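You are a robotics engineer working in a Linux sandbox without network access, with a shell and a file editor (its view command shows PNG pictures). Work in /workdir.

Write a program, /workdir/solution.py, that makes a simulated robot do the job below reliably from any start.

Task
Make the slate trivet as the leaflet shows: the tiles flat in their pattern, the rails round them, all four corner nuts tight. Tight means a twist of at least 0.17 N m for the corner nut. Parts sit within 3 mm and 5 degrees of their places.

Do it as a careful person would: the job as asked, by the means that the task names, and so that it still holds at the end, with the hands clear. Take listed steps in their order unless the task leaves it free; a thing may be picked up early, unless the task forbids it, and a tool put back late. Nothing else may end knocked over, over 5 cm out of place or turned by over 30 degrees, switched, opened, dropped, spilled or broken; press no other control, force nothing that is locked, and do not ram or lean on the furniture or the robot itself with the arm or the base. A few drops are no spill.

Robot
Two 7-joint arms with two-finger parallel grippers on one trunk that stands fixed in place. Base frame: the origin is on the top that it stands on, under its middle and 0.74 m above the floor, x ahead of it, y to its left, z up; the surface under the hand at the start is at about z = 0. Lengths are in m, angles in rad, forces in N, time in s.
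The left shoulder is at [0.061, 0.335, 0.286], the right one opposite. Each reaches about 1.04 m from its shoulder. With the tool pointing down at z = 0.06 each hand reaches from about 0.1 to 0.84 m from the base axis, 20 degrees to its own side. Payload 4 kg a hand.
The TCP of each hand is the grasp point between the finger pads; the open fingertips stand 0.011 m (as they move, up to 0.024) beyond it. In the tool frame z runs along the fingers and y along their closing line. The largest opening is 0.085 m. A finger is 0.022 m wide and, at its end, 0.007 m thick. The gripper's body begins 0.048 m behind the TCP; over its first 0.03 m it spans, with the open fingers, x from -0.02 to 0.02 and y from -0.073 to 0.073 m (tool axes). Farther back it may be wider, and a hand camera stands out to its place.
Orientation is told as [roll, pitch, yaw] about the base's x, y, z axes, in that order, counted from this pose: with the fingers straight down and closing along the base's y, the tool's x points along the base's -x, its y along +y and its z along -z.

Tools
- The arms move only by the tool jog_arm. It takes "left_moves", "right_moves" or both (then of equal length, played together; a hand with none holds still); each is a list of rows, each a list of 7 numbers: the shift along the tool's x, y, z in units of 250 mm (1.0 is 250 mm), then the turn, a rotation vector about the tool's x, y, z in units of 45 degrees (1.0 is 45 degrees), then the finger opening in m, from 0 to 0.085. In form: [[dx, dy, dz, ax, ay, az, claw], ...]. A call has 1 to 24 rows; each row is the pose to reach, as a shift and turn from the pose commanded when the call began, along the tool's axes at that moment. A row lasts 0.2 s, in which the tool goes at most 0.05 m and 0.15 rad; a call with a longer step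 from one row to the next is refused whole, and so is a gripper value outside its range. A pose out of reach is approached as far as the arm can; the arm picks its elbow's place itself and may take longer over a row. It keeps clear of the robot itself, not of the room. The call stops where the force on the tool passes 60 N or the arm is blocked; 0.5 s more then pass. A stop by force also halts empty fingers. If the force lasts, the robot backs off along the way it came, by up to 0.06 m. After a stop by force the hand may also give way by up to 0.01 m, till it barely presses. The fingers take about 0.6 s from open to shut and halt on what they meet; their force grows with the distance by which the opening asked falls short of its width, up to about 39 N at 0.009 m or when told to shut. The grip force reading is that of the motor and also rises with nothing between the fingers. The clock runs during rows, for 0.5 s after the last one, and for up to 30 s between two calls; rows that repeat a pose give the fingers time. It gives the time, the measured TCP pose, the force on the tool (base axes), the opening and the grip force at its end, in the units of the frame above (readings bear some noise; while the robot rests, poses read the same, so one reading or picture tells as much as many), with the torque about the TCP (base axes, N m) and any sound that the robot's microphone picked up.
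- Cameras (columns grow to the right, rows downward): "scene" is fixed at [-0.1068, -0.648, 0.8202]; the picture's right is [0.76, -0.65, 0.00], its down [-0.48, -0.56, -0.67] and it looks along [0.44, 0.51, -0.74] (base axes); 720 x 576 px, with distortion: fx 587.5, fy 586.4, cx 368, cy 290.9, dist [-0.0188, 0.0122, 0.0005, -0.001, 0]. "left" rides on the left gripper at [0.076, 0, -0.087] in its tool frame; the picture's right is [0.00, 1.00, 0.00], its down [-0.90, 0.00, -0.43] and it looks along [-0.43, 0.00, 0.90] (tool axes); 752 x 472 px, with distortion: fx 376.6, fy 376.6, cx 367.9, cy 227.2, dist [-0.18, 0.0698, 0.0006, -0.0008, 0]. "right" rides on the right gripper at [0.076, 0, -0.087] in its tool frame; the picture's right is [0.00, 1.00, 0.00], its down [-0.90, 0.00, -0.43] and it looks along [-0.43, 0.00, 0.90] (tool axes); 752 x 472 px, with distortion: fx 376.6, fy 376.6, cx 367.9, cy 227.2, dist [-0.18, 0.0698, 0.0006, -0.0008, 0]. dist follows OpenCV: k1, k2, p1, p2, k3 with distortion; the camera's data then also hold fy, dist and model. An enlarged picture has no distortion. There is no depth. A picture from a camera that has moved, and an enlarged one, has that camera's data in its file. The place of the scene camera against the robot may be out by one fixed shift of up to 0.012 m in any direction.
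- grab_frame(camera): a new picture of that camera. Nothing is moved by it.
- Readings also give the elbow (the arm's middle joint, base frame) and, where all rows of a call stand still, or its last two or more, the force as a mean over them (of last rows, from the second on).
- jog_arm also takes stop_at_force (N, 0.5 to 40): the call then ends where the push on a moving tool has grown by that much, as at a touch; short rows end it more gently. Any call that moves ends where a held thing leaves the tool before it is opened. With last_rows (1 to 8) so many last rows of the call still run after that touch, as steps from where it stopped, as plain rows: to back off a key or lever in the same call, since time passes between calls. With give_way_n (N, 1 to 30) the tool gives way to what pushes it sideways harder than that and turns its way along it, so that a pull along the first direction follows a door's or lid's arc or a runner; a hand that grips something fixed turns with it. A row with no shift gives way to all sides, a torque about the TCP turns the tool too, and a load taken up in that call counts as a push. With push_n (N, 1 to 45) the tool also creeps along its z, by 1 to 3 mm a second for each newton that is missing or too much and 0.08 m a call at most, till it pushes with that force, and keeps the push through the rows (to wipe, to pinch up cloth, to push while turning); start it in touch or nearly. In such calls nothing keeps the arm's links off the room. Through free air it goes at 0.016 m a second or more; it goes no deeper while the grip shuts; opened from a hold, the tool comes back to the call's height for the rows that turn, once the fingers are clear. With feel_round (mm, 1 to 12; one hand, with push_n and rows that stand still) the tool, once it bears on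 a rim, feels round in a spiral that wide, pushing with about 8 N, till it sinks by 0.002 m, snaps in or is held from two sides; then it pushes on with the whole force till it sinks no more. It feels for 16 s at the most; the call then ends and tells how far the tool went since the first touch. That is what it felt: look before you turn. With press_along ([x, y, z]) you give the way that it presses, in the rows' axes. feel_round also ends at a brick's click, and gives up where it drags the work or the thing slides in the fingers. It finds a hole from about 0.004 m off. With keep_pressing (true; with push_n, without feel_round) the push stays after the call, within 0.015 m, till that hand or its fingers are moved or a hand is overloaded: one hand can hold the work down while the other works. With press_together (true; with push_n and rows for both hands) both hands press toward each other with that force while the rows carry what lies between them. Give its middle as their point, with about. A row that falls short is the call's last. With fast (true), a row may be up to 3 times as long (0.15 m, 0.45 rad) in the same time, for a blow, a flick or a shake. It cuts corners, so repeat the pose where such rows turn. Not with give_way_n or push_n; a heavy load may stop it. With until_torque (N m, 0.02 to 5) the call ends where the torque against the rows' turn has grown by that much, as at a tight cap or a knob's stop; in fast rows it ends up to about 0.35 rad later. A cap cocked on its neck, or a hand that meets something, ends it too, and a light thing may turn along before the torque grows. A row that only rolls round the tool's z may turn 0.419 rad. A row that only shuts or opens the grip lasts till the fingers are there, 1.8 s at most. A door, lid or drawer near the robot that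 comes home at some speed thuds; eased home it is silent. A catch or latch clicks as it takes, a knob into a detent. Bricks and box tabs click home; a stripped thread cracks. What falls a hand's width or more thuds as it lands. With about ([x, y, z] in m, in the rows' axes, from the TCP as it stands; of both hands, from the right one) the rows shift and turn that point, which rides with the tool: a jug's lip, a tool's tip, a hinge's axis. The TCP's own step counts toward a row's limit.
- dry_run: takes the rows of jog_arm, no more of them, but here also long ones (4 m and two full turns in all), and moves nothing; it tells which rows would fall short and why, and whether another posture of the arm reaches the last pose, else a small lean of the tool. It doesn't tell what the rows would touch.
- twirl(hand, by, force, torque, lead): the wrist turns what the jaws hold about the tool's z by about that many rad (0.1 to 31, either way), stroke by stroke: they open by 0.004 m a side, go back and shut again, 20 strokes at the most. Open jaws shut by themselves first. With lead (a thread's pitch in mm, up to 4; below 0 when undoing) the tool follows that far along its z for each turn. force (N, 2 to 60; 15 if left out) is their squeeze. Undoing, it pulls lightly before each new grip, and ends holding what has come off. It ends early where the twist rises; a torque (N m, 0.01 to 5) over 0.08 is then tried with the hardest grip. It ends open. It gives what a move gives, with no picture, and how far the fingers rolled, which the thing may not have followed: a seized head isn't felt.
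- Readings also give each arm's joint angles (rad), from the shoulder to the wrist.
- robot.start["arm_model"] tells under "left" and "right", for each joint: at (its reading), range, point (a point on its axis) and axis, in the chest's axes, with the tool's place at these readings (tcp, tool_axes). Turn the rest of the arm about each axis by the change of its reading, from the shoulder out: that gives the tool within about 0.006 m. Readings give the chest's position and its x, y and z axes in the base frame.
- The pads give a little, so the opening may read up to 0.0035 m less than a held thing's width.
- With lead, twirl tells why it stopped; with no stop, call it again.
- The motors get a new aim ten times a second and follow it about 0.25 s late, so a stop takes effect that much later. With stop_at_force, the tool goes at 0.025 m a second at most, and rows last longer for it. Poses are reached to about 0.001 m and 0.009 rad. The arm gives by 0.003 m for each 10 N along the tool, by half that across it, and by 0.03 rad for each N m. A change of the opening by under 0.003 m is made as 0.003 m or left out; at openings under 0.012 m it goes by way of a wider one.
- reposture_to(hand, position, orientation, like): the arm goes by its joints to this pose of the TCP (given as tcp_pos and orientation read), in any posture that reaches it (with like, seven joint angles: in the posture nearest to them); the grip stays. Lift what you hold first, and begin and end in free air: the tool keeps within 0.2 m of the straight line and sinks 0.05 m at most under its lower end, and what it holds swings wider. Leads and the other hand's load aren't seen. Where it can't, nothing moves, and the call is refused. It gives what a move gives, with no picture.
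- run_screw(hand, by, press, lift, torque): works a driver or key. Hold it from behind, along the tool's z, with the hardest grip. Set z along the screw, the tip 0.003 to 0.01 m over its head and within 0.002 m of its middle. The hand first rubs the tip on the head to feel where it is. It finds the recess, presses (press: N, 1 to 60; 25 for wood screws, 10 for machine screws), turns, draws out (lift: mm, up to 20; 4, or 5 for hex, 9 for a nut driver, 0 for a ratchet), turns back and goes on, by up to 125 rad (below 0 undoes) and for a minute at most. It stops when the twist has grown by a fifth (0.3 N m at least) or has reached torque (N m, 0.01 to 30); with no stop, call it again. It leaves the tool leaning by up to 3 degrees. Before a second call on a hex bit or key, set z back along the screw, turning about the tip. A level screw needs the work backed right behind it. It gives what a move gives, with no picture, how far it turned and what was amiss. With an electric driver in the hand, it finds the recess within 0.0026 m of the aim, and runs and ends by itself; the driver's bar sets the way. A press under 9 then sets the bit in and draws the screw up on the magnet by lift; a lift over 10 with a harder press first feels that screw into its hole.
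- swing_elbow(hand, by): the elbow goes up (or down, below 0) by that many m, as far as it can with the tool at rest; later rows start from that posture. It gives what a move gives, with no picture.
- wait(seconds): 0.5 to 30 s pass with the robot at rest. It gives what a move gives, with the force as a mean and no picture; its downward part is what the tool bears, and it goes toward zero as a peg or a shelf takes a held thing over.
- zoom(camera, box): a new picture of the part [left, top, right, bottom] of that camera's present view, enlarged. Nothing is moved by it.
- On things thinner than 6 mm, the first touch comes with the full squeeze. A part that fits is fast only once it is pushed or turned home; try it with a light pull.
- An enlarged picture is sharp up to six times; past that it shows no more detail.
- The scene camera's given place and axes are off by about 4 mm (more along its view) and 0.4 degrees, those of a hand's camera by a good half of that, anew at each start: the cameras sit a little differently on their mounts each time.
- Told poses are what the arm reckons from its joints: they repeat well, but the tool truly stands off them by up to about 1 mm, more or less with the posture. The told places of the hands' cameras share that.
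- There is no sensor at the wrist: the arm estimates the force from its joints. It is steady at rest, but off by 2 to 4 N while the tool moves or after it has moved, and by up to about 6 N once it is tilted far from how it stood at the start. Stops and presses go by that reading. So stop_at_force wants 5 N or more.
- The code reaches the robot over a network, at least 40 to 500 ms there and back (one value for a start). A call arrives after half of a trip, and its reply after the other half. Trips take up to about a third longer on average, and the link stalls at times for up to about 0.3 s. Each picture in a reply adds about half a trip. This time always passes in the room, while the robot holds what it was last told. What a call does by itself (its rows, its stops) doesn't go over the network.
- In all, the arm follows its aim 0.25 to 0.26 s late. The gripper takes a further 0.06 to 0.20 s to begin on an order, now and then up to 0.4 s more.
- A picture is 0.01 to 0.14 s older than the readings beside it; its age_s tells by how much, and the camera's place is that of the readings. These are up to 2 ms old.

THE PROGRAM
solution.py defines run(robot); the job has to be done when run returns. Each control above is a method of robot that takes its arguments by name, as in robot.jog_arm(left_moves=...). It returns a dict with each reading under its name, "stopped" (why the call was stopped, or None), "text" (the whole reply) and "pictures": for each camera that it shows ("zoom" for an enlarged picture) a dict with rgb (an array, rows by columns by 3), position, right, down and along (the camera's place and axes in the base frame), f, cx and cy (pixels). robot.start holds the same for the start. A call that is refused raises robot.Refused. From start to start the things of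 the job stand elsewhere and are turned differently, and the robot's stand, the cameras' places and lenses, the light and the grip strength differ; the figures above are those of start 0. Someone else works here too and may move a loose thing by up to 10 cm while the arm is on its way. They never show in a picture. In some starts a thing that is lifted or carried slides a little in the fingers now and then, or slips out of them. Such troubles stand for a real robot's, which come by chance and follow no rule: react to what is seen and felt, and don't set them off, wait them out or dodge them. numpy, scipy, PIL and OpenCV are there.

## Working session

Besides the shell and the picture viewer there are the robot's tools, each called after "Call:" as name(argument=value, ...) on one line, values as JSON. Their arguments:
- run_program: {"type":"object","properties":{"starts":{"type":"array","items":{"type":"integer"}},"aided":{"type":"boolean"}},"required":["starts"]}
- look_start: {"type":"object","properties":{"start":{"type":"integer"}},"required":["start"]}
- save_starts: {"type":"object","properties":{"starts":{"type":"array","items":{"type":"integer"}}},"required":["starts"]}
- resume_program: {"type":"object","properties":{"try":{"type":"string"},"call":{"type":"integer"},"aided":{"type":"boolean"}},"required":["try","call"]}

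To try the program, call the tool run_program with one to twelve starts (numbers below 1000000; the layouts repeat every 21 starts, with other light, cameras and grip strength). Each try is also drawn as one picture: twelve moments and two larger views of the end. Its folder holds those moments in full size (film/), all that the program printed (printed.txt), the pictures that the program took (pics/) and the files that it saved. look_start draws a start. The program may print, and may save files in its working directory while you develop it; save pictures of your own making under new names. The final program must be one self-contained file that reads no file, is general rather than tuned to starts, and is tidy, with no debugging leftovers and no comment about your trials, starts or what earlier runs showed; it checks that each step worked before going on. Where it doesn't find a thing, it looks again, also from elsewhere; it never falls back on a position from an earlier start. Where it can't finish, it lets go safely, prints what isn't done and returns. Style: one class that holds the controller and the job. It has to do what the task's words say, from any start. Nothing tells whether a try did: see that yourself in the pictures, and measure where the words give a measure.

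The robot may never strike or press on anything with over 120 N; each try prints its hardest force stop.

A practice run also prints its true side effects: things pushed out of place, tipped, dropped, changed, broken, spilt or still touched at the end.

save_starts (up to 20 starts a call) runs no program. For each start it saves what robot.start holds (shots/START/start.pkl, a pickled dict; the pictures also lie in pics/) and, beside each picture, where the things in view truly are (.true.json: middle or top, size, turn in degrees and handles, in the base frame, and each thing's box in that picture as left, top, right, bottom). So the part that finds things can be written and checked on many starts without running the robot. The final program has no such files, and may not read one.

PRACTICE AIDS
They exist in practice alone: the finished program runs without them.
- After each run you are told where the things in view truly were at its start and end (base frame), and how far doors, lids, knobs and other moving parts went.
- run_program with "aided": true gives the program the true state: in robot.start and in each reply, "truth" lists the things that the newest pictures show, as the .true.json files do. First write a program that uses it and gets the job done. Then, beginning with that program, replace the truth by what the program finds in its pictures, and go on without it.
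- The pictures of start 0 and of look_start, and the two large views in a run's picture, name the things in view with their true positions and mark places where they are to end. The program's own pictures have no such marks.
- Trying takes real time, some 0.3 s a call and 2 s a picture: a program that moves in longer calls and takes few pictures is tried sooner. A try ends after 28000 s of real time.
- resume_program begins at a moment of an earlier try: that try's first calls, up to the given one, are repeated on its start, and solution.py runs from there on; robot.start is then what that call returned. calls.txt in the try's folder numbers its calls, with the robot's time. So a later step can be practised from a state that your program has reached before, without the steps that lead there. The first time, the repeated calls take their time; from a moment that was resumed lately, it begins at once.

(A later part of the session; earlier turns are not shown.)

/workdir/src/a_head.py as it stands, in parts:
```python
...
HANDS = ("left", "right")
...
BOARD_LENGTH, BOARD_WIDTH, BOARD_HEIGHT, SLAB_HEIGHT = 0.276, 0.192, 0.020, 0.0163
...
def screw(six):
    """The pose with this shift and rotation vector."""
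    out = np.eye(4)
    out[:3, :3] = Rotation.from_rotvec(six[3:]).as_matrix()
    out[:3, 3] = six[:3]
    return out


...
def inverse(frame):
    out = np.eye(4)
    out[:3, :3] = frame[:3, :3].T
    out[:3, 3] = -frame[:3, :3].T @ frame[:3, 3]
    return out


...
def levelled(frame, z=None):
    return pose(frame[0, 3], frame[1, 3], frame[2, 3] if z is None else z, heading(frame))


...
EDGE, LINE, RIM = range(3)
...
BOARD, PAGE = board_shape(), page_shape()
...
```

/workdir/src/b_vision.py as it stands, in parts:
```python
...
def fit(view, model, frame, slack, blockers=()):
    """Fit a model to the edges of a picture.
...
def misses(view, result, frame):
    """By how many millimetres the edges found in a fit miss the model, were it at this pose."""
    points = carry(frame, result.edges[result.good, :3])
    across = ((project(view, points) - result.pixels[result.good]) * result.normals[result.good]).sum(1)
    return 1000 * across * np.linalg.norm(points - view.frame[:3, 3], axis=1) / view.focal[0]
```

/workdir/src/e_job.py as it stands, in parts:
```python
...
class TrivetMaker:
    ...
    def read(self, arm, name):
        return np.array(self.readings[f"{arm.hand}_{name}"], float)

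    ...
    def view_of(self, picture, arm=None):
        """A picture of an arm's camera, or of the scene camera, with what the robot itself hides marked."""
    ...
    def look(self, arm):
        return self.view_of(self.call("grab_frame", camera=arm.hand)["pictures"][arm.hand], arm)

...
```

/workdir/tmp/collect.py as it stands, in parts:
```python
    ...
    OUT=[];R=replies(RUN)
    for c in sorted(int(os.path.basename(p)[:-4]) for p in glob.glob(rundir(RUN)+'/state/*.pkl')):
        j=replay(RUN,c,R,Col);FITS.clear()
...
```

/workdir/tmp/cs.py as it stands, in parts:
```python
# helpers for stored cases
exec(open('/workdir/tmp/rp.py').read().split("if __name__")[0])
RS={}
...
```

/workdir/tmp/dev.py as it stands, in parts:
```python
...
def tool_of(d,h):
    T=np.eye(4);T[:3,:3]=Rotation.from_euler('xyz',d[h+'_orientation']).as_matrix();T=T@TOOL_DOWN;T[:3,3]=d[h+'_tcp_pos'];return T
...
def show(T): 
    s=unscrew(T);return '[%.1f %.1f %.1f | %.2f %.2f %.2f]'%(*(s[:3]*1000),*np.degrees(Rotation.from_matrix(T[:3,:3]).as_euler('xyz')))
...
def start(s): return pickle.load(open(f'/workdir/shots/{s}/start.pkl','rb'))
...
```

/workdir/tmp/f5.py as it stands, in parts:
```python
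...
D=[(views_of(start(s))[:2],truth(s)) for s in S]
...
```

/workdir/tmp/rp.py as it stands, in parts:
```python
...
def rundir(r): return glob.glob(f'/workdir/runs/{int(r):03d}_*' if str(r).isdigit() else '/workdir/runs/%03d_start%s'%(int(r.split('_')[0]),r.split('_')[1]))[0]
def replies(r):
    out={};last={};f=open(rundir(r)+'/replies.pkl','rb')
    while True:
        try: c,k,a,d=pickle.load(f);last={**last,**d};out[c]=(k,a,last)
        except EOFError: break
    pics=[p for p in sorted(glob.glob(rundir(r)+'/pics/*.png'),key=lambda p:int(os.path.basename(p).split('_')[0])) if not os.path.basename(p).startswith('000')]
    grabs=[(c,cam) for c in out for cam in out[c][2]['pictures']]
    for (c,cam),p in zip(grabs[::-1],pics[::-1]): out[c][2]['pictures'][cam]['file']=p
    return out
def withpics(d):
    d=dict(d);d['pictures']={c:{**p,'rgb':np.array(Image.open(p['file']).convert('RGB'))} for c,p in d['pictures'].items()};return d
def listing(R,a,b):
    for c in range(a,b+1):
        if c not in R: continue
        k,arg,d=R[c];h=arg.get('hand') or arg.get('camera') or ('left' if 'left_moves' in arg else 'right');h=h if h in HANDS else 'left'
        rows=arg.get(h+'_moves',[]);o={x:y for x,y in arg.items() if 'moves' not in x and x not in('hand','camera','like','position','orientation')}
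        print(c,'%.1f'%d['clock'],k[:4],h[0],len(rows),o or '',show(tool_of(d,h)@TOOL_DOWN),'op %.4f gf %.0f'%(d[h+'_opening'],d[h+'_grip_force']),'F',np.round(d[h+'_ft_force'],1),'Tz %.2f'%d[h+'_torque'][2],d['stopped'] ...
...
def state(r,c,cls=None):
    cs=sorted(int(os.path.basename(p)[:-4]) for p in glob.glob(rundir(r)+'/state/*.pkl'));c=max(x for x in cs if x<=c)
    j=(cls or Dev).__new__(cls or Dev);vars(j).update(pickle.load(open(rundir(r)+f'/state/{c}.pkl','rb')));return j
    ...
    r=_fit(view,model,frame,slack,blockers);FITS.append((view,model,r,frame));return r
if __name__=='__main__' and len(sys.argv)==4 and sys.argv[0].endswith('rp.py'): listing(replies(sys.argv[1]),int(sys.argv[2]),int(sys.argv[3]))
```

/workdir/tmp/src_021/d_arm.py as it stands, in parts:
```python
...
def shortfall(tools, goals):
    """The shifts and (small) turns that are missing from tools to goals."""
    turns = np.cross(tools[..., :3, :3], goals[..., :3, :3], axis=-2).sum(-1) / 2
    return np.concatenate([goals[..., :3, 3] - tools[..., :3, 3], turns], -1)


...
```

View /workdir/tmp/a.png

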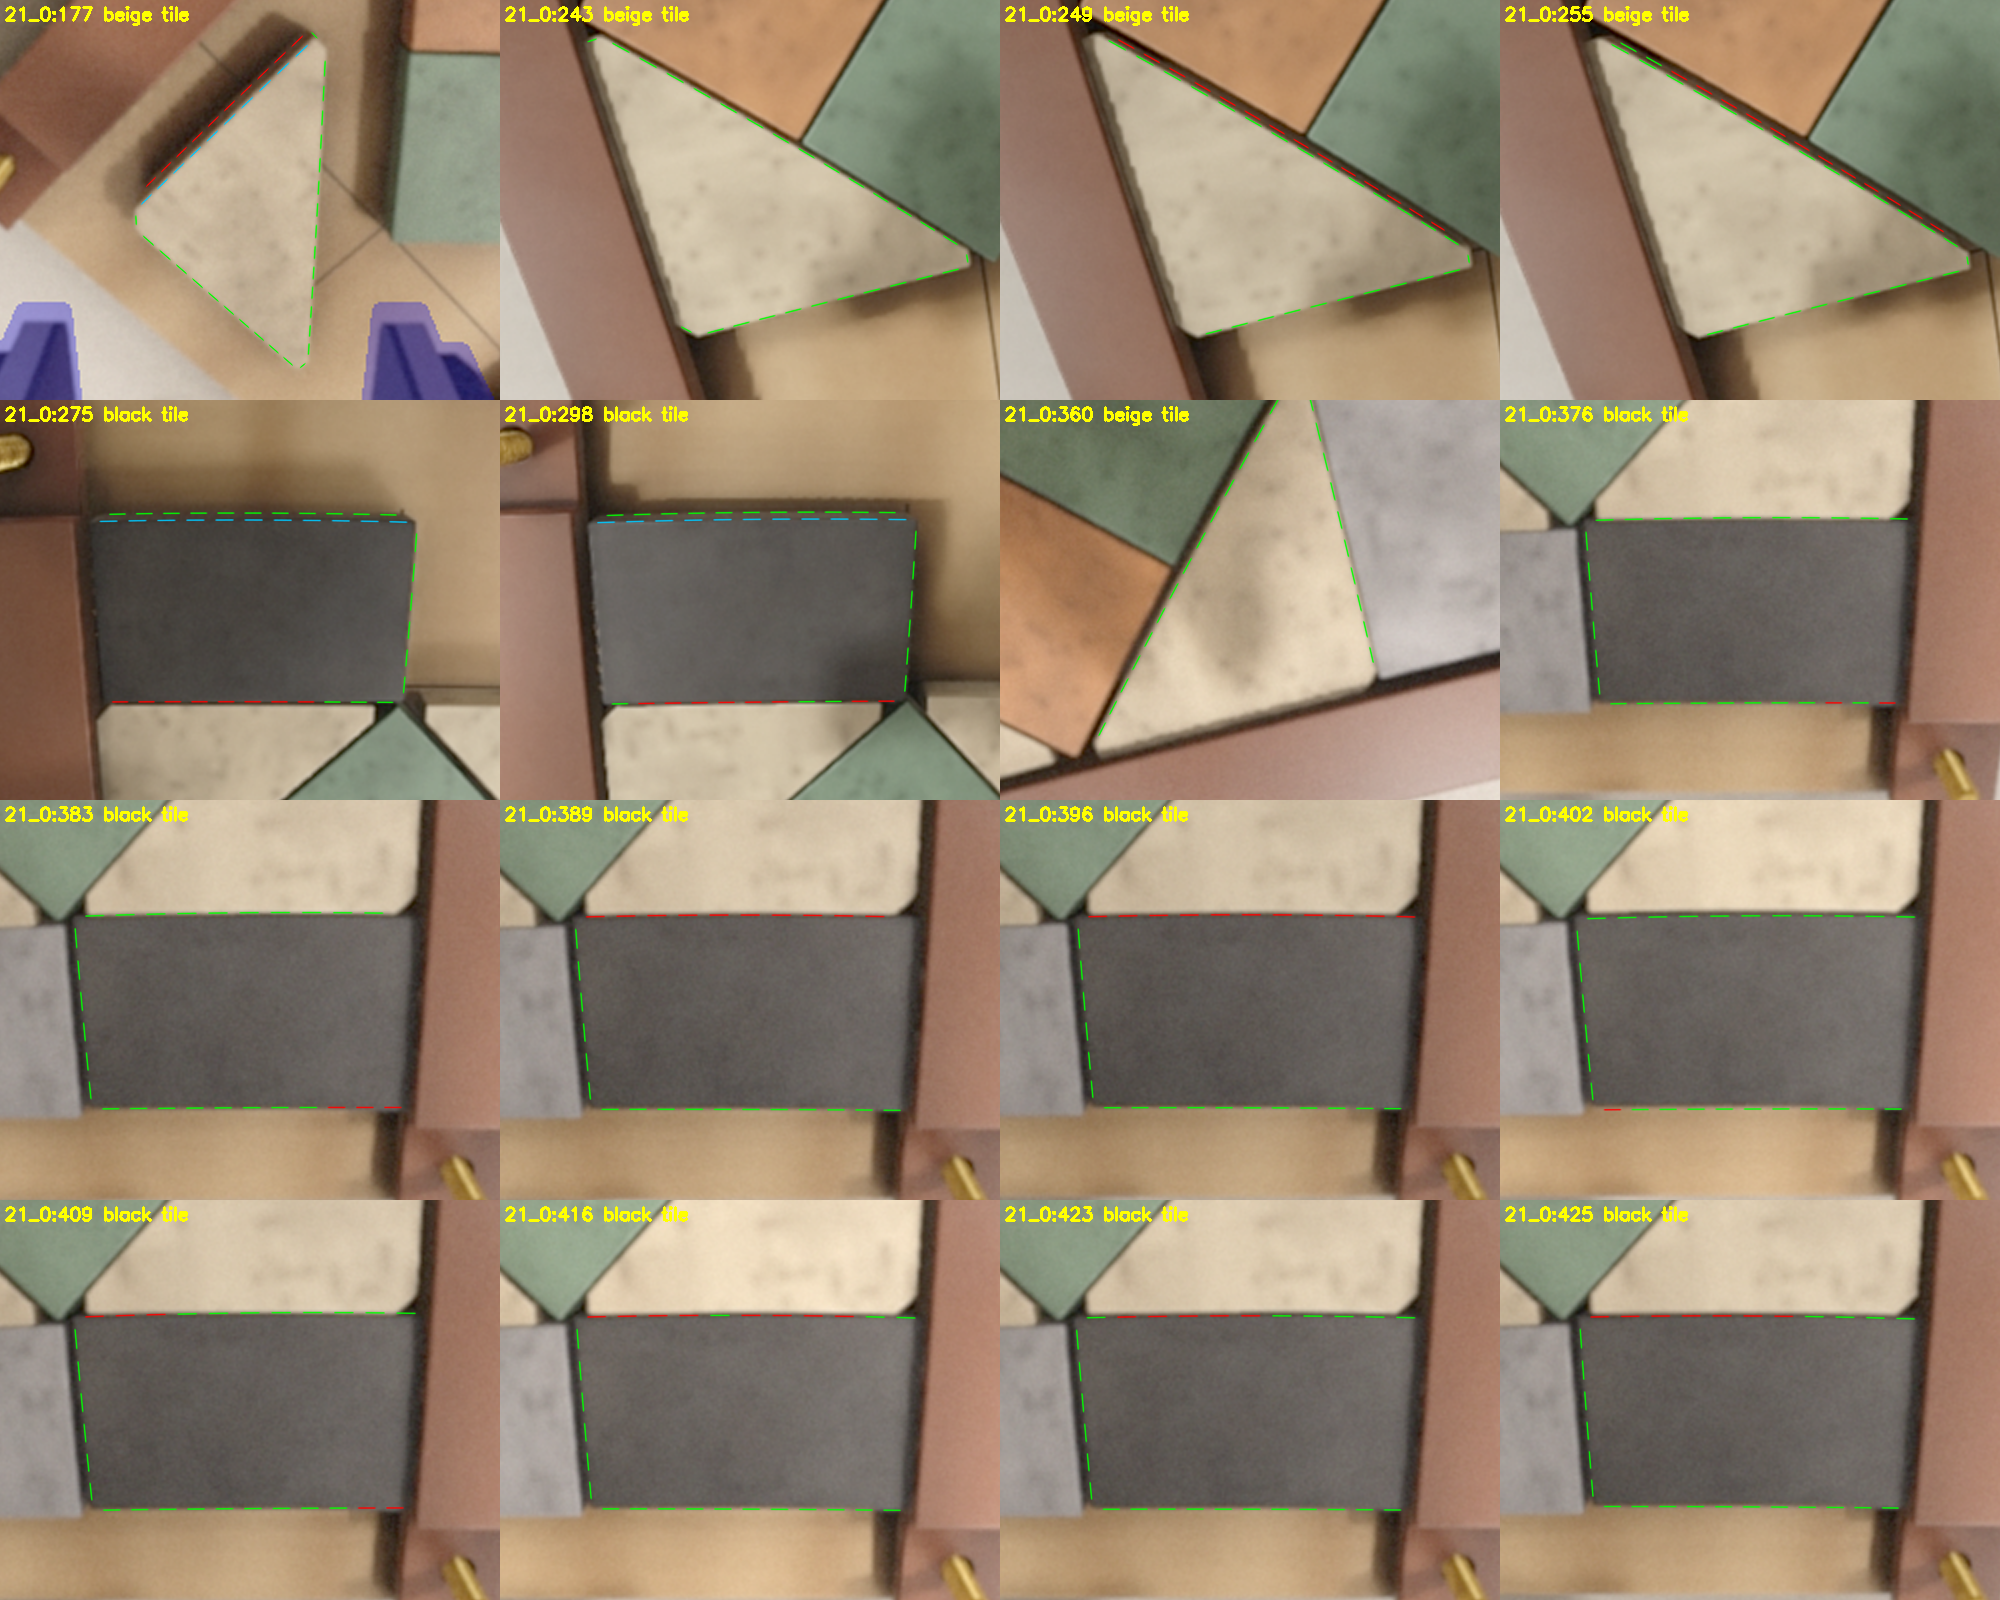

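```bash
cd /workdir && cat > tmp/mv.py <<'P'
exec(open('/workdir/tmp/rp.py').read().split("if __name__")[0])
for r in sys.argv[1:]:
    R=replies(r);D=[];big=[]
    for c,(k,a,d) in R.items():
        if k=='grab_frame' and c>1:
            h=a['camera'];s=shortfall(tool_of(R[c-1][2],h),tool_of(d,h));D.append((1000*np.linalg.norm(s[:3]),1000*np.linalg.norm(s[3:])))
            if D[-1][0]>.6 or D[-1][1]>2.5: big.append((c,*np.round(D[-1],1).tolist()))
    print(r,len(D),np.percentile(D,[50,90,99],axis=0).T.round(2).tolist(),big[:14])
P
python tmp/mv.py 21_0 21_2 21_4 21_5 21_7 21_8 21_9 21_11 21_15 21_18 21_20; python tmp/rp.py 21_5 420 431
```

```text
21_0 139 [[0.0, 0.0, 0.0], [0.0, 0.0, 0.0]] []
21_2 204 [[0.0, 0.0, 0.0], [0.0, 0.0, 0.0]] []
21_4 189 [[0.0, 0.0, 0.0], [0.0, 0.0, 0.0]] []
21_5 187 [[0.0, 0.0, 0.0], [0.0, 0.0, 0.0]] []
21_7 206 [[0.0, 0.0, 0.0], [0.0, 0.0, 0.0]] []
21_8 215 [[0.0, 0.0, 0.0], [0.0, 0.0, 0.0]] []
21_9 205 [[0.0, 0.0, 0.0], [0.0, 0.0, 0.0]] []
21_11 102 [[0.0, 0.0, 0.0], [0.0, 0.0, 0.0]] []
21_15 130 [[0.0, 0.0, 0.0], [0.0, 0.0, 0.0]] []
21_18 114 [[0.0, 0.0, 0.0], [0.0, 0.0, 0.0]] []
21_20 167 [[0.0, 0.0, 0.0], [0.0, 0.0, 0.0]] []
420 579.3 jog_ r 17  [913.0 -38.5 65.1 | -0.29 65.78 -169.54] op 0.0135 gf 0 F [-5.7 -2.9 -1.6] Tz 0.43  
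421 579.3 grab r 0  [913.0 -38.5 65.1 | -0.29 65.78 -169.54] op 0.0135 gf 0 F [-5.7 -2.9 -1.6] Tz 0.43  ['466_right.png']
422 580.9 jog_ r 2  [913.0 -39.7 139.4 | 0.00 65.89 -169.31] op 0.0135 gf 0 F [-5.  -3.4 -3.3] Tz 0.50  
423 585.2 repo r 0  [395.9 -28.9 160.8 | -0.11 0.29 -163.87] op 0.0135 gf 0 F [ 0.4 -0.2 -0.4] Tz -0.10  
424 587.8 jog_ l 6  [472.4 323.4 271.2 | 0.00 0.23 -112.13] op 0.0848 gf 0 F [1.7 1.  0.8] Tz 0.13  
425 592.5 jog_ r 17  [977.8 -23.6 40.3 | 0.40 56.89 -169.02] op 0.0135 gf 0 F [-4.3 -1.5 -2. ] Tz 0.31  
426 593.5 jog_ r 2 {'stop_at_force': 6} [979.5 -23.3 38.7 | 0.40 57.18 -169.02] op 0.0135 gf 0 F [-5.8 -1.7  1.7] Tz 0.36  
427 594.3 jog_ r 1  [977.8 -21.5 75.9 | 0.40 57.12 -169.60] op 0.0135 gf 0 F [-6.6 -2.8 -1.1] Tz 0.27  
428 594.3 grab r 0  [977.8 -21.5 75.9 | 0.40 57.12 -169.60] op 0.0135 gf 0 F [-6.6 -2.8 -1.1] Tz 0.27  ['473_right.png']
429 595.6 wait r 0 {'seconds': 0.5} [978.1 -22.3 73.6 | 0.40 57.18 -169.60] op 0.0135 gf 0 F [-4.5 -3.2 -1.4] Tz 0.43  
430 597.2 jog_ r 1  [979.0 -22.0 85.9 | 0.40 57.18 -169.54] op 0.0135 gf 0 F [-4.9 -2.3 -2. ] Tz 0.21  
431 601.9 jog_ r 19  [705.9 -115.9 200.0 | -0.11 0.00 66.41] op 0.0853 gf 0 F [ 0.  -0.3  1.2] Tz -0.05  
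```

```bash
cd /workdir && cat > tmp/mv.py <<'P'
exec(open('/workdir/tmp/rp.py').read().split("if __name__")[0])
def cam(p):
    F=np.eye(4);F[:3,:3]=Rotation.from_matrix(np.array([p['right'],p['down'],p['along']]).T).as_matrix();F[:3,3]=p['position'];return F
for r in sys.argv[1:]:
    R=replies(r);M={h:[] for h in HANDS}
    for c,(k,a,d) in R.items():
        if k=='grab_frame': h=a['camera'];M[h].append((c,inverse(tool_of(d,h))@cam(d['pictures'][h]),d['pictures'][h].get('age_s')))
    D=[];big=[]
    for h in HANDS:
        S=np.array([shortfall(M[h][0][1],m) for _,m,_ in M[h]]);S-=np.median(S,0)
        for (c,_,age),s in zip(M[h],S):
            D.append((1000*np.linalg.norm(s[:3]),1000*np.linalg.norm(s[3:])))
            if D[-1][0]>1 or D[-1][1]>4: big.append((c,*np.round(D[-1],1).tolist()))
    print(r,len(D),np.percentile(D,[50,90,99],axis=0).T.round(2).tolist(),len(big),big[:14])
print(d['pictures'],[k for k in pickle.load(open(rundir(r)+'/replies.pkl','rb'))[3]])
P
python tmp/mv.py 21_0 21_2 21_4 21_5 21_7 21_8 21_9 21_11 21_15 21_18 21_20
```

```text
21_0 139 [[0.82, 1.42, 1.67], [1.9, 3.3, 3.87]] 48 [(2, 1.7, 2.6), (8, 1.8, 1.3), (40, 1.6, 2.9), (145, 1.1, 2.6), (151, 1.1, 3.8), (158, 1.2, 1.0), (312, 1.0, 2.1), (345, 1.2, 2.0), (360, 1.4, 2.4), (433, 1.1, 3.3), (438, 1.0, 3.5), (445, 1.0, 2.2), (450, 1.2, 2.3), (507, 1.4, 3.1)]
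21_2 204 [[0.92, 1.49, 2.15], [2.53, 4.64, 7.6]] 95 [(4, 1.4, 3.7), (8, 1.4, 2.1), (37, 0.9, 5.4), (291, 1.1, 1.2), (315, 1.0, 3.2), (339, 1.0, 2.3), (371, 1.4, 3.8), (379, 1.1, 2.2), (381, 0.8, 4.6), (393, 1.4, 7.0), (407, 0.7, 5.3), (409, 1.5, 2.2), (411, 0.6, 4.7), (413, 1.1, 2.6)]
21_4 189 [[0.8, 1.06, 1.63], [1.68, 2.77, 3.63]] 33 [(3, 1.2, 2.3), (208, 1.7, 2.8), (12, 1.7, 3.3), (14, 1.0, 1.6), (23, 1.0, 2.1), (43, 1.1, 4.2), (53, 1.1, 1.5), (60, 1.2, 3.5), (73, 1.4, 3.4), (101, 1.4, 2.2), (123, 1.2, 1.2), (142, 1.1, 0.8), (144, 1.0, 1.8), (165, 1.0, 2.6)]
21_5 187 [[0.68, 1.17, 1.63], [1.81, 2.7, 3.94]] 38 [(4, 1.1, 2.2), (112, 1.1, 4.0), (130, 1.3, 2.4), (343, 1.2, 1.8), (441, 1.2, 2.1), (448, 1.2, 3.9), (469, 1.1, 1.8), (477, 1.0, 2.3), (516, 1.4, 5.6), (13, 1.8, 3.0), (15, 1.2, 1.4), (26, 1.1, 1.5), (239, 1.3, 0.7), (250, 1.1, 0.9)]
21_7 206 [[1.29, 1.83, 2.12], [2.35, 4.11, 6.22]] 163 [(9, 1.6, 1.8), (11, 1.1, 3.5), (135, 0.7, 4.8), (152, 1.6, 2.3), (15, 1.3, 2.8), (17, 1.2, 2.8), (21, 1.0, 2.9), (23, 1.6, 1.8), (26, 1.7, 1.9), (29, 1.3, 3.3), (31, 1.7, 2.4), (33, 2.1, 3.5), (38, 1.5, 1.4), (41, 1.2, 1.6)]
21_8 215 [[0.85, 1.4, 2.0], [2.31, 4.01, 6.36]] 77 [(9, 1.1, 4.0), (29, 1.2, 1.8), (44, 1.0, 1.9), (58, 1.1, 2.5), (61, 1.1, 1.3), (66, 1.2, 3.0), (80, 1.0, 3.4), (82, 1.6, 6.1), (103, 1.0, 6.2), (113, 1.3, 2.2), (119, 1.3, 5.2), (138, 1.1, 2.3), (140, 1.0, 1.5), (155, 1.1, 2.5)]
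21_9 205 [[0.95, 1.68, 2.16], [1.81, 3.75, 5.29]] 102 [(8, 1.1, 3.5), (121, 1.0, 1.6), (129, 1.0, 1.7), (132, 1.1, 2.2), (153, 1.0, 3.0), (158, 1.3, 4.0), (172, 1.1, 1.9), (177, 1.3, 3.4), (233, 0.9, 4.7), (420, 0.5, 5.0), (437, 1.2, 4.2), (440, 1.3, 1.6), (461, 1.5, 2.1), (492, 1.5, 2.1)]
21_11 102 [[0.89, 1.87, 2.55], [1.97, 3.22, 4.8]] 48 [(4, 0.3, 4.1), (10, 1.5, 2.1), (13, 2.1, 2.7), (15, 1.4, 2.6), (19, 1.9, 2.7), (21, 1.8, 1.7), (26, 1.5, 3.3), (28, 1.9, 1.3), (31, 2.0, 1.4), (35, 1.1, 0.8), (45, 0.7, 4.1), (51, 1.2, 2.4), (53, 1.0, 3.9), (58, 1.5, 3.2)]
21_15 130 [[0.74, 1.36, 1.7], [1.87, 3.47, 4.89]] 38 [(111, 1.2, 2.7), (158, 1.0, 2.5), (163, 1.3, 4.3), (222, 1.3, 3.4), (228, 1.0, 3.1), (249, 1.2, 1.7), (256, 1.1, 1.8), (269, 1.0, 5.1), (274, 1.0, 2.0), (293, 1.1, 2.2), (298, 1.4, 1.9), (303, 1.1, 1.5), (459, 1.3, 1.4), (464, 0.8, 4.3)]
21_18 114 [[0.72, 1.23, 1.64], [2.04, 3.79, 5.51]] 35 [(6, 1.4, 2.7), (322, 0.7, 4.1), (11, 1.1, 1.9), (17, 1.5, 1.5), (27, 1.1, 4.4), (29, 0.7, 4.3), (33, 1.6, 0.9), (40, 1.2, 3.9), (49, 1.1, 1.5), (63, 1.1, 2.1), (73, 1.0, 0.7), (137, 1.0, 5.2), (194, 1.3, 1.8), (215, 1.1, 2.0)]
21_20 167 [[0.98, 1.79, 2.3], [2.01, 3.92, 5.99]] 86 [(3, 1.2, 1.3), (5, 1.3, 1.4), (9, 1.4, 3.6), (54, 1.5, 4.4), (79, 1.4, 1.9), (94, 2.8, 6.9), (243, 0.1, 4.4), (321, 1.3, 2.8), (326, 1.3, 2.0), (651, 1.4, 4.9), (661, 1.6, 7.6), (672, 0.4, 4.6), (12, 1.8, 2.5), (14, 1.8, 1.2)]
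{} ['stopped', 'text', 'clock', 'left_tcp_pos', 'left_orientation', 'left_ft_force', 'left_torque', 'left_opening', 'left_grip_force', 'left_joint angles', 'left_elbow', 'right_tcp_pos', 'right_orientation', 'right_ft_force', 'right_torque', 'right_opening', 'right_grip_force', 'right_joint angles', 'right_elbow', 'chest position', 'chest axes', 'pictures']
```

```bash
cd /workdir && cat > tmp/mv2.py <<'P'
exec(open('/workdir/tmp/mv.py').read().split("for r in sys")[0])
for r in sys.argv[1:]:
    R=replies(r);S=pickle.load(open(f'/workdir/shots/{r.split("_")[1]}/start.pkl','rb')) if os.path.exists(f'/workdir/shots/{r.split("_")[1]}/start.pkl') else None
    if S is None: continue
    M={h:inverse(tool_of(S,h))@cam(S['pictures'][h]) for h in HANDS};n=0
    print(r,[show(M[h]) for h in HANDS])
    for c,(k,a,d) in R.items():
        if k=='grab_frame' and c+1 in R and R[c+1][0]=='wait':
            h=a['camera'];G=cam(d['pictures'][h])@inverse(M[h]);n+=1
            if n<6: print('  ',c,R[c-1][0],len(R[c-1][1].get(h+'_moves',[])),'reply->grab',(1000*shortfall(tool_of(d,h),G)).round(1),'grab->wait',(1000*shortfall(G,tool_of(R[c+1][2],h))).round(1),'dt %.2f'%(R[c+1][2]['clock']-d['clock']),d['pictures'][h].get('age_s'))
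P
python tmp/mv2.py 21_2 21_4 21_5 21_7 21_8 21_9; cat runs/021_start5/pics/473_right.json | cut -c1-700
```

```text
21_2 ['[75.8 0.8 -86.9 | -25.58 0.08 90.00]', '[76.9 0.5 -87.4 | -25.64 0.05 90.04]']
   366 jog_arm 3 reply->grab [ 0.9  1.5 -0.3  1.3 -3.6 -0.3] grab->wait [-0.9 -1.4  0.4 -1.3  3.6  0.3] dt 1.60 0.042
   400 jog_arm 21 reply->grab [ 0.3  1.6  0.1  3.  -3.2  0. ] grab->wait [-0.3 -1.6  0.  -1.   3.1 -0. ] dt 2.20 0.044
   427 jog_arm 10 reply->grab [-1.6  1.7 -0.3  2.1 -3.1 -0.3] grab->wait [ 1.6 -1.5  0.4 -2.2  5.1 -2.7] dt 2.20 0.027
   453 jog_arm 9 reply->grab [-0.8  1.6 -0.8  3.3 -1.8 -0.1] grab->wait [ 0.9 -1.3  0.8 -5.2  0.6 -0.9] dt 2.20 0.03
   478 jog_arm 14 reply->grab [-0.2  1.2  0.5 -2.4 -2.1  0.2] grab->wait [ 0.1 -1.2 -0.5  0.5  2.6 -0.2] dt 2.30 0.037
21_4 ['[76.0 -0.2 -87.1 | -25.50 -0.01 90.09]', '[75.6 -0.7 -87.2 | -25.51 -0.10 90.05]']
   287 jog_arm 4 reply->grab [ 1.1 -0.8  0.3 -0.8 -2.  -0.5] grab->wait [-0.7  1.3 -0.5 -1.1  3.1  0.5] dt 1.40 0.033
   318 jog_arm 21 reply->grab [ 0.3 -1.5  0.3 -3.1 -2.2  0.3] grab->wait [ 0.5  2.  -0.2 -0.1  3.7  0.6] dt 2.00 0.029
   341 jog_arm 5 reply->grab [-1.2 -1.   0.3 -0.8  1.8  1.1] grab->wait [ 1.4  1.1 -0.3  0.8 -1.8  0.9] dt 1.90 0.037
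   363 jog_arm 5 reply->grab [-0.9 -0.2  0.  -0.   1.6 -0.9] grab->wait [ 0.7 -0.  -0.3  0.  -1.6 -3.1] dt 2.10 0.05
   389 jog_arm 4 reply->grab [-0.3  0.1 -0.1  0.2 -0.5  1.7] grab->wait [ 0.5 -0.1  0.   5.9  2.1 -0.7] dt 1.90 0.035
21_5 ['[76.5 -0.3 -87.1 | -25.52 0.12 89.95]', '[76.3 -0.7 -87.3 | -25.51 0.03 89.95]']
   428 jog_arm 1 reply->grab [-0.6 -2.4 -4.   1.6  3.   0.8] grab->wait [ 0.9  1.6  1.7 -1.4 -4.  -0.8] dt 1.30 0.129
   465 jog_arm 20 reply->grab [-0.3  0.5 -0.1 -1.3 -1.1  0.6] grab->wait [ 0.2 -0.2  0.1 -2.3  1.6  3.4] dt 1.70 0.115
   492 jog_arm 14 reply->grab [ 0.  -1.4 -0.3  2.3 -1.3 -0.5] grab->wait [-0.7  1.8  1.1 -1.6 -4.7 -3.5] dt 1.60 0.112
   518 jog_arm 14 reply->grab [-0.7 -0.5 -0.5  2.6  2.5  0.8] grab->wait [ 1.2  0.5  0.4 -1.6 -0.8  1.2] dt 1.60 0.139
   542 jog_arm 2 reply->grab [-1.3  0.2 -0.5  3.6 -1.4  2.3] grab->wait [ 1.3 -0.3  1.  -3.6  1.4 -2.3] dt 1.30 0.14
21_7 ['[75.5 0.6 -86.5 | -25.54 0.00 89.93]', '[75.6 1.5 -87.5 | -25.44 0.02 90.01]']
   121 jog_arm 2 reply->grab [ 1.   1.1  0.4  1.3 -1.4 -0.7] grab->wait [-1.2 -1.3 -0.1 -1.3  1.4 -1.3] dt 4.00 0.019
   406 jog_arm 4 reply->grab [ 1.   2.1 -0.2  2.2  1.7  0.5] grab->wait [-0.7 -2.4 -0.1 -1.5 -1.  -0.5] dt 2.00 0.026
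   437 jog_arm 1 reply->grab [1.1 2.2 0.  1.8 0.8 0.4] grab->wait [-0.7 -2.3 -0.1 -1.8 -0.8 -0.4] dt 2.50 0.029
   462 jog_arm 5 reply->grab [-0.7  2.9  0.1  0.2  0.   0.7] grab->wait [ 0.6 -2.4  0.  -2.1 -0.6 -0.7] dt 2.40 0.022
   485 jog_arm 9 reply->grab [-0.4  2.8 -0.2  1.7  0.8 -1.4] grab->wait [ 0.3 -2.8  0.1 -0.8  0.3 -1.6] dt 2.50 0.017
21_8 ['[75.7 -0.9 -86.8 | -25.58 0.02 89.90]', '[75.0 -0.9 -87.1 | -25.55 0.07 89.96]']
   184 jog_arm 15 reply->grab [ 0.6 -1.4  0.   0.5 -3.3 -1. ] grab->wait [ 0.6  1.8 -0.9 -0.5  3.3 -1. ] dt 1.90 0.055
   391 jog_arm 3 reply->grab [ 0.7 -1.9  0.1  2.8 -3.8 -1. ] grab->wait [-0.2  1.3 -0.1 -0.2  2.6  1. ] dt 1.80 0.032
   429 jog_arm 12 reply->grab [ 0.7 -1.6 -0.1  0.1 -1.8 -0.7] grab->wait [ 0.   1.7  0.1 -1.9  3.9  0.7] dt 2.30 0.043
   453 jog_arm 13 reply->grab [ 1.  -1.4 -0.  -0.7  1.1 -1.1] grab->wait [0.3 1.6 0.  0.2 4.9 1.1] dt 2.30 0.044
   476 jog_arm 18 reply->grab [ 2.1 -1.8 -0.1  0.2 -0.7  1.8] grab->wait [-1.3  1.6 -0.1 -0.4  3.7  0.2] dt 2.30 0.031
21_9 ['[76.0 -0.6 -86.9 | -25.47 0.03 90.06]', '[75.2 -1.1 -87.4 | -25.40 -0.03 90.09]']
   129 jog_arm 1 reply->grab [-0.1 -0.9  0.  -1.   0.8 -1.7] grab->wait [ 0.1  0.9 -0.   1.9 -0.4 -0.3] dt 1.70 0.021
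   364 jog_arm 4 reply->grab [ 1.9 -0.4  0.  -1.5  0.7  0.8] grab->wait [-1.9  0.5 -0.1  1.5 -0.7 -0.8] dt 1.50 0.047
   395 jog_arm 4 reply->grab [ 1.3 -1.7 -0.  -3.   3.5  0.4] grab->wait [-1.3  1.8  0.  -0.2 -1.8 -0.4] dt 2.00 0.027
   423 jog_arm 20 reply->grab [ 1.   0.2  0.1  0.2 -1.   0.3] grab->wait [-1.  -0.2 -0.1 -0.2  1.  -0.3] dt 2.10 0.035
   450 jog_arm 18 reply->grab [ 1.6 -2.1  0.3 -0.3  4.1  0.6] grab->wait [-1.1  2.1 -0.3 -0.  -0.1  0.4] dt 2.00 0.039
{"position": [0.9459, -0.0285, 0.1835], "right": [0.1756, -0.9845, 0.0027], "down": [-0.8395, -0.1512, -0.5218], "along": [0.5142, 0.0894, -0.853], "f": 376.6, "cx": 367.9, "cy": 227.2, "fy": 376.6, "dist": [-0.18, 0.0698, 0.0006, -0.0008, 0], "model": "radial", "age_s": 0.129}
```

```bash
cd /workdir && cat > tmp/mv3.py <<'P'
exec(open('/workdir/tmp/mv.py').read().split("for r in sys")[0])
for r in sys.argv[1:]:
    R=replies(r)
    for h in HANDS:
        D=[(tool_of(d,h),cam(d['pictures'][h]),np.array(d[h+'_joint angles'])) for c,(k,a,d) in R.items() if k=='grab_frame' and a['camera']==h]
        if len(D)<25: continue
        T=np.array([d[0] for d in D]);C=np.array([d[1] for d in D]);Q=np.array([d[2] for d in D])
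        def res(x,base):
            P=T@(MOUNT0@screw(x[:6]));P=P.copy()
            if base: P[:,:3,3]+=x[6:9];P[:,:3,:3]=Rotation.from_rotvec(x[9:]).as_matrix()@P[:,:3,:3]
            return 1000*shortfall(P,C)
        out=[]
        for base in (0,1):
            s=least_squares(lambda x:np.r_[res(x,base).ravel(),x*10],np.zeros(12),loss='soft_l1',x_scale=.001);e=res(s.x,base)
            print(r,h,len(D),'base' if base else 'tool',(1000*s.x).round(1),'mad',(1.48*np.median(np.abs(e),0)).round(2))
P
python tmp/mv3.py 21_2 21_4 21_7 21_9 21_0 21_18; cat tmp/ba.py | head -70
```

```text
21_2 left 101 tool [-0.2  0.2  0.2  0.8 -0.3  0.2  0.   0.   0.   0.   0.   0. ] mad [0.4  0.89 0.28 1.87 2.15 1.19]
21_2 left 101 base [ 0.  -0.1  0.8  0.1 -0.5  0.8 -0.1  0.7  0.7  1.  -1.6  0.6] mad [0.3  0.28 0.29 1.44 0.97 1.21]
21_2 right 103 tool [-0.2  0.8 -0.1  0.6 -0.6 -0.3  0.   0.   0.   0.   0.   0. ] mad [1.14 0.72 0.27 1.84 2.07 1.18]
21_2 right 103 base [ 0.   0.2  0.1 -0.1  0.   0.4 -0.9  0.6  0.4  1.2 -1.6  0.3] mad [0.32 0.32 0.26 1.16 1.57 1.16]
21_4 left 38 tool [-0.   0.5  0.3 -0.   0.5  0.8  0.   0.   0.   0.   0.   0. ] mad [0.28 0.3  0.18 1.22 0.88 0.6 ]
21_4 left 38 base [-0.1 -0.9  2.4  0.2  3.4 -7.2 -0.4 -0.3  2.5 -1.3 -0.4 -8.5] mad [0.2  0.2  0.18 0.62 0.62 0.6 ]
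21_4 right 151 tool [ 0.1  0.3 -0.2  0.5 -0.3  0.7  0.   0.   0.   0.   0.   0. ] mad [0.31 1.1  0.2  1.68 0.92 0.75]
21_4 right 151 base [ 0.   0.3  0.1  0.2 -0.3  0.5 -0.2 -0.8  0.3 -1.2 -0.5 -0.1] mad [0.22 0.2  0.21 0.85 0.89 0.75]
21_7 right 196 tool [-0.3  0.5 -0.2 -0.1  0.  -0.6  0.   0.   0.   0.   0.   0. ] mad [0.47 1.79 0.29 1.56 1.43 1.37]
21_7 right 196 base [-0.   0.2  0.1  0.  -0.5  0.8 -0.1  1.2  0.4  0.7  0.1  1.5] mad [0.39 0.33 0.28 1.28 1.49 1.37]
21_9 left 72 tool [ 0.2  0.4  0.3 -0.3 -0.5  1.2  0.   0.   0.   0.   0.   0. ] mad [0.39 0.96 0.29 0.98 1.42 1.08]
21_9 left 72 base [-0.   0.2  0.2  0.3  1.4 -2.8 -0.2 -0.7 -0.  -0.4  1.1 -4.4] mad [0.27 0.27 0.28 0.82 0.88 1.07]
21_9 right 133 tool [ 0.5 -0.1 -0.4 -0.2 -0.4  1.3  0.   0.   0.   0.   0.   0. ] mad [0.6  1.2  0.24 1.22 1.51 0.86]
21_9 right 133 base [-0.  -0.1  0.1  0.2  0.4 -0.8  0.6 -1.   0.4 -0.5  1.  -2.3] mad [0.26 0.29 0.25 1.14 1.03 0.86]
21_0 left 75 tool [ 0.3  0.3  0.2 -0.6  0.   0.6  0.   0.   0.   0.   0.   0. ] mad [0.83 0.32 0.29 1.51 1.07 0.92]
21_0 left 75 base [ 0.   0.6 -0.5  0.1 -0.6  0.7 -0.7 -0.1 -0.8  1.3  0.8  0.3] mad [0.28 0.18 0.29 0.87 0.77 0.92]
21_0 right 64 tool [ 0.2  0.8 -0.1 -0.1 -0.5  0.1  0.   0.   0.   0.   0.   0. ] mad [0.69 1.1  0.17 1.81 1.36 0.72]
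21_0 right 64 base [-0.1  0.3  0.2  0.2 -0.7  1.4 -0.6 -0.9  0.4  1.3  0.9  1.2] mad [0.24 0.24 0.15 0.95 0.71 0.78]
21_18 right 107 tool [ 0.2  0.7  0.1 -0.2 -0.7  1.3  0.   0.   0.   0.   0.   0. ] mad [0.48 0.64 0.3  1.36 1.5  1.23]
21_18 right 107 base [ 0.   0.4 -0.1 -0.1  0.3 -0.7 -0.3 -0.6  0.  -0.1  0.2 -2.3] mad [0.3  0.32 0.31 1.23 1.42 1.18]
import sys;sys.path.insert(0,'tmp')
from geo import *
from scipy.spatial.transform import Rotation as Ro
from scipy.optimize import least_squares
from scipy.ndimage import map_coordinates,gaussian_filter1d
R0=np.diag([-1.,1,-1])
run=sys.argv[1]
def lines(a=.07,e=.112):
    h=a/2
    return np.array([[(a,0),(0,a)],[(0,a),(-a,0)],[(-a,0),(0,-a)],[(0,-a),(a,0)],[(h,h),(-h,-h)],[(h,-h),(-h,h)],[(a,-a),(a,a)],[(-a,-a),(-a,a)],[(a,0),(e,0)],[(-a,0),(-e,0)]])
L=lines();P=[];T=[];G=[]
for g,(a,b) in enumerate(L):
    l=np.linalg.norm(b-a)
    for t in np.arange(.005,l-.004,.004):
        q=a+(b-a)*t/l
        if all(g==k or np.linalg.norm(q-(c+(d-c)*np.clip((q-c)@(d-c)/((d-c)@(d-c)),0,1)))>.004 for k,(c,d) in enumerate(L)):P.append([*q,0]);T.append([*(b-a)/l,0]);G.append(g)
for g,(a,b) in enumerate(np.array([[(.138,-.096),(.138,.096)],[(.138,.096),(-.138,.096)],[(-.138,.096),(-.138,-.096)],[(-.138,-.096),(.138,-.096)]])):
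    l=np.linalg.norm(b-a)
    for t in np.arange(.03,l-.03,.006):P.append([*(a+(b-a)*t/l),0]);T.append([*(b-a)/l,0]);G.append(10+g)
P,T,G=map(np.array,(P,T,G))
def meas(p,R,t,w):
    # R,t: board in camera
    X=P@R.T+t;f=lambda X:cv2.projectPoints(X,np.zeros(3),np.zeros(3),K(p),D(p))[0].reshape(-1,2)
    x=f(X);d=f(X+T@R.T*.001)-x;d/=np.linalg.norm(d,axis=1)[:,None];n=np.c_[-d[:,1],d[:,0]]
    s=np.arange(-w-3,w+3.01,.25);al=np.arange(-3,3.1,1)
    q=x[:,None,None]+n[:,None,None]*s[None,:,None,None]+d[:,None,None]*al[None,None,:,None]
    im=np.log(p['rgb']+8.);lum=im.mean(2);ch=im[...,0]-im[...,2]
    pl=map_coordinates(lum,[q[...,1],q[...,0]],order=1).mean(2);pc=map_coordinates(ch,[q[...,1],q[...,0]],order=1).mean(2)
    r=np.where((G<10)[:,None],gaussian_filter1d(pl,4,order=2)*16*3,np.abs(gaussian_filter1d(pc,4,order=1))*4)
    r[:,:12]=0;r[:,-12:]=0;k=r.argmax(1);i=np.arange(len(k));k=np.clip(k,1,len(s)-2)
    a,b,c=r[i,k-1],r[i,k],r[i,k+1];o=s[k]+.25*.5*(a-c)/np.minimum(a-2*b+c,-1e-9)
    xn=X[:,:2]/X[:,2:];ymax=(.16 )
    ok=(x[:,0]>8)&(x[:,0]<743)&(x[:,1]>8)&(x[:,1]<463)&(b>.04)&((xn[:,1]<.12)|(np.abs(xn[:,0])<.25))
    return ok,x+n*o[:,None],n
obs=[]
import os
for n in [f'c{k}' for k in range(20)]+['z1','z6','z11','z16']:
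    p=pickle.load(open(f'{run}/{n}.pkl','rb'));b=[t for t in p['truth'] if t['name']=='trivet board'][0]
    Rb=Ro.from_euler('z',b['yaw'],degrees=True).as_matrix();tb=np.array([*b['centre'][:2],.015])
    R=Rc(p).T@Rb;t=Rc(p).T@(tb-p['position']);R=Ro.from_matrix(R).as_matrix()
    for w in np.array((12,8,4,2,2))*p['f']/376:
        ok,m,nn=meas(p,R,t,w);use=ok&(G<10)
        f=lambda x,use=use:((cv2.projectPoints(P[use]@(R@Ro.from_rotvec(x[:3]).as_matrix()).T+t+x[3:],np.zeros(3),np.zeros(3),K(p),D(p))[0].reshape(-1,2)-m[use])*nn[use]).sum(1)
        r=least_squares(f,np.zeros(6),loss='cauchy',f_scale=w/8,x_scale=.001);res=f(r.x,ok);R=R@Ro.from_rotvec(r.x[:3]).as_matrix();t=t+r.x[3:]
    Rw=Rc(p)@R;tw=Rc(p)@t+p['position']
    print(n,use.sum(),'rms',np.median(np.abs(r.fun)).round(3),'board',tw*1000,Ro.from_matrix(Rw).as_euler('xyz')*1000,'outer',[np.median(res[G[ok]==g]).round(1) for g in range(10,14) if (G[ok]==g).sum()>3])
    keep=use.copy();keep[use]=np.abs(r.fun)<.5
    obs.append((n,p,P[keep],m[keep],nn[keep],R,t))
pickle.dump(obs,open('tmp/obs.pkl','wb'))
for h in('left','right'):
  for src in('cam','tcp'):
    O=[o for o in obs if o[1]['hand']==h and o[0][0]=='c']
    def cam(p,x):
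        if src=='cam': R,t=Rc(p),p['position']
        else:
            d=p['state'];Rt=Ro.from_euler('xyz',d[h+'_orientation']).as_matrix()@R0
            R=Rt@np.array([[0,1,0],[-.9026,0,-.4305],[-.4305,0,.9026]]).T;t=d[h+'_tcp_pos']+Rt@[.076,0,-.087]
        return R@Ro.from_rotvec(x[:3]).as_matrix(),t+R@x[3:6]
    def f(x,sep=False):
        out=[]
        for n,p,Q,m,nn,R,t in O:
            Rr,tt=cam(p,x);Rb=Ro.from_euler('xyz',[x[10],x[11],x[9]]).as_matrix();Xw=Q@Rb.T+x[6:9]
            X=(Xw-tt)@Rr
            out.append(((cv2.projectPoints(X,np.zeros(3),np.zeros(3),K(p),D(p))[0].reshape(-1,2)-m)*nn).sum(1)*X[:,2]/p['f']*1000)
        return out if sep else np.r_[np.concatenate(out),x[3:6]*200]
    r=least_squares(f,np.r_[np.zeros(6),b['centre'][:2],.015,np.radians(b['yaw']),0,0],x_scale=.001)
    print(h,src,r.x*1000,'rms mm',[float(np.sqrt((o**2).mean()).round(2)) for o in f(r.x,True)])
    for n,p,Q,m,nn,R,t in O:
        Rr,tt=cam(p,r.x);print('   ',n,((Rr@t+tt-r.x[6:9])*1000).round(2),((Ro.from_matrix(Rr@R).as_euler('xyz')-[0,0,r.x[9]])*1000).round(1))
```

```bash
cd /workdir && cat > tmp/mv4.py <<'P'
exec(open('/workdir/tmp/mv.py').read().split("for r in sys")[0])
for r in sys.argv[1:]:
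    R=replies(r);j=state(r,min(int(os.path.basename(p)[:-4]) for p in glob.glob(rundir(r)+'/state/*.pkl')))
    for arm in j.arms:
        h=arm.hand;G=[(c,d) for c,(k,a,d) in R.items() if k=='grab_frame' and a['camera']==h]
        T=np.array([tool_of(d,h) for c,d in G]);C=np.array([cam(d['pictures'][h]) for c,d in G])
        def res(x):
            P=T@(MOUNT0@screw(x[:6]));P[:,:3,3]+=x[6:9];P[:,:3,:3]=Rotation.from_rotvec(x[9:]).as_matrix()@P[:,:3,:3]
            return 1000*shortfall(P,C)
        b=least_squares(lambda x:np.r_[res(x).ravel(),x*300],np.zeros(12),loss='soft_l1',x_scale=.001).x
        seen=[];B=levelled(j.board,BOARD_HEIGHT)
        for c,d in G[:4]:
            j.readings.update(d);v=j.view_of(withpics(d)['pictures'][h],arm);f=fit(v,BOARD,B,(.002,.002,.002,.005,.005,.01))
            if f.share>.5: f.good&=f.edges[:,13]==LINE;seen.append((v,f))
        def mis(x):
            for v,_ in seen: v.frame=v.told@screw(x[:6])
            Q=B.copy();Q[:2,3]+=x[6:8];Q[:3,:3]=Rotation.from_rotvec(x[8:]).as_matrix()@Q[:3,:3]
            return np.concatenate([misses(v,f,Q) for v,f in seen]+[x*30])
        s=least_squares(mis,np.zeros(11),x_scale=.001,loss='soft_l1').x
        print(r,h,len(G),len(seen),'b',(1000*b[6:]).round(1),'board shift',(1000*s[6:8]).round(2),'tilt',(1000*s[8:]).round(1),'mount',(1000*s[:6]).round(1))
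        FITS.clear()
P
python tmp/mv4.py 21_0 21_2 21_4 21_5 21_7 21_8 21_9 21_11 21_13 21_15 21_18 21_20
```

```text
21_0 left 75 4 b [-0.7 -0.1 -0.4  1.3  0.8 -0.1] board shift [-0.24  0.55] tilt [3.2 1.3 1.4] mount [-0.1  0.2  0.9 -3.8  1.7 -9.4]
21_0 right 64 4 b [-0.6 -0.9  0.4  1.3  0.9  0.9] board shift [ 0.   -0.03] tilt [ 2.7 -0.3  8.1] mount [-0.  -0.4  0.7  0.9  1.7 -9.4]
21_2 left 101 4 b [-0.1  0.7  0.4  1.  -1.6  0.2] board shift [1.   0.62] tilt [ 2.1 -1.8 -6.6] mount [ 0.3  2.2 -0.1  3.8 -2.1  9.2]
21_2 right 103 4 b [-0.9  0.6  0.3  1.2 -1.6  0.1] board shift [-0.   -0.02] tilt [ 1.4 -1.6  3.2] mount [ 1.   0.6  1.7 -2.3  0.5 -4.3]
21_4 left 38 4 b [-0.4 -0.3  0.  -1.3 -0.4 -0.3] board shift [0.18 0.22] tilt [-2.5 -2.1 -5.2] mount [ 1.  -0.4 -2.9 -1.4 -1.6  6.4]
21_4 right 151 4 b [-0.2 -0.8  0.3 -1.2 -0.5 -0.1] board shift [0.01 0.01] tilt [ -0.4  -0.7 -17.6] mount [ 0.1 -1.2 -3.9 -2.6 -7.9 20.1]
21_5 left 105 4 b [-0.6 -0.1 -0.1  1.4 -0.   1.3] board shift [0.15 0.84] tilt [  2.1  -3.9 -13.9] mount [ 2.1 -0.7 -4.5 -0.3  1.8 11.8]
21_5 right 82 4 b [-0.4 -0.7  0.3  1.3 -0.1  1.3] board shift [-0.06 -0.  ] tilt [ 1.1 -3.2 -9.5] mount [-1.7 -2.7 -3.6 -5.2  0.2 15.2]
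21_7 left 10 4 b [ 0.7  0.6 -0.8  1.4  0.1 -1.8] board shift [1.38 0.54] tilt [3.1 0.7 4.7] mount [-0.6 -0.1  2.2 -2.5  0.3  1.5]
21_7 right 196 4 b [-0.1  1.2  0.4  0.7  0.1  1.1] board shift [-0.02  0.01] tilt [ 0.6 -0.3 -5.7] mount [-2.3 -2.4  3.8 -6.  -4.   5.8]
21_8 left 170 4 b [ 0.  -0.7  0.2  0.5 -1.4  1.1] board shift [-0.17  0.88] tilt [ 1.2 -1.6 -5.3] mount [ 0.6  0.7 -0.6  2.6 -1.5  3.7]
21_8 right 45 4 b [ 0.7 -0.9  0.4  0.2 -1.3  0.5] board shift [-0.    0.01] tilt [-0.5  0.1 -6.4] mount [-1.  -1.3 -0.8  0.4 -3.9  6.3]
21_9 left 72 4 b [-0.2 -0.7 -0.  -0.4  1.1 -2.3] board shift [-0.76  0.41] tilt [-1.5  0.1 -6.6] mount [ 1.9 -0.4  0.  -2.4  1.3  6.7]
21_9 right 133 4 b [ 0.6 -1.   0.4 -0.5  1.  -1.9] board shift [ 0.   -0.01] tilt [0.6 0.3 1.6] mount [ 0.8  2.7  0.  -3.1  1.8 -1.3]
21_11 left 8 4 b [ 0.5  0.  -0.5 -1.3 -0.5  0.5] board shift [-0.71 -0.61] tilt [ -0.   -2.  -13.8] mount [ 1.2 -3.1  2.8 -8.3  0.8  9.3]
21_11 right 94 4 b [ 0.9  0.7  0.3 -1.1  0.1 -1.5] board shift [-0.01  0.02] tilt [-2.2  0.4  5.2] mount [-2.8  1.6  5.4  0.1  1.6 -5.3]
21_13 left 13 4 b [ 0.6 -0.5  0.3  1.1  0.5 -1.8] board shift [-1.21 -1.44] tilt [ 3.8  1.5 -4. ] mount [ 3.3 -0.8  8.5 -3.8  0.2  2. ]
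21_13 right 47 4 b [ 1.1  0.2  0.2  0.4  0.7 -0.8] board shift [ 0.01 -0.01] tilt [0.9 0.2 0.2] mount [ 0.8  0.   5.9  1.8 -4.7 -3.1]
21_15 left 72 4 b [0.2 0.5 0.  0.6 0.1 0.8] board shift [ 0.8 -0.5] tilt [ 0.3 -0.1 -5.5] mount [-1.9  1.   5.6 -0.   0.2 -1.1]
21_15 right 58 4 b [-0.5  0.7  0.5 -0.6  0.7  0.7] board shift [0.01 0.  ] tilt [-0.2  0.7 -3.7] mount [ 1.6  0.5  2.7 -2.2 -3.4  2.5]
21_18 left 7 4 b [-0.3 -0.1 -0.1  0.2 -0.2 -0.9] board shift [0.17 1.27] tilt [  1.2  -1.1 -10. ] mount [ 0.2  2.3 -0.6  0.9  1.8 11.9]
21_18 right 107 4 b [-0.3 -0.6  0.  -0.1  0.2 -2. ] board shift [-0.01  0.  ] tilt [-0.  -0.9  4.7] mount [ 0.5 -0.5  5.6 -2.3  0.6 -6.3]
21_20 left 44 4 b [ 0.5  0.6 -0.1  0.1  0.8  1.6] board shift [1.16 0.41] tilt [ 1.   0.6 -4.8] mount [ 0.7  1.4 -4.9 -0.9  0.5  3.9]
21_20 right 123 4 b [-0.1  1.2  0.1  0.2  1.3  2.1] board shift [ 0.02 -0.  ] tilt [-0.3  1.4 -1.4] mount [-1.8 -0.8 -1.6 -5.1  3.8  4.8]
```

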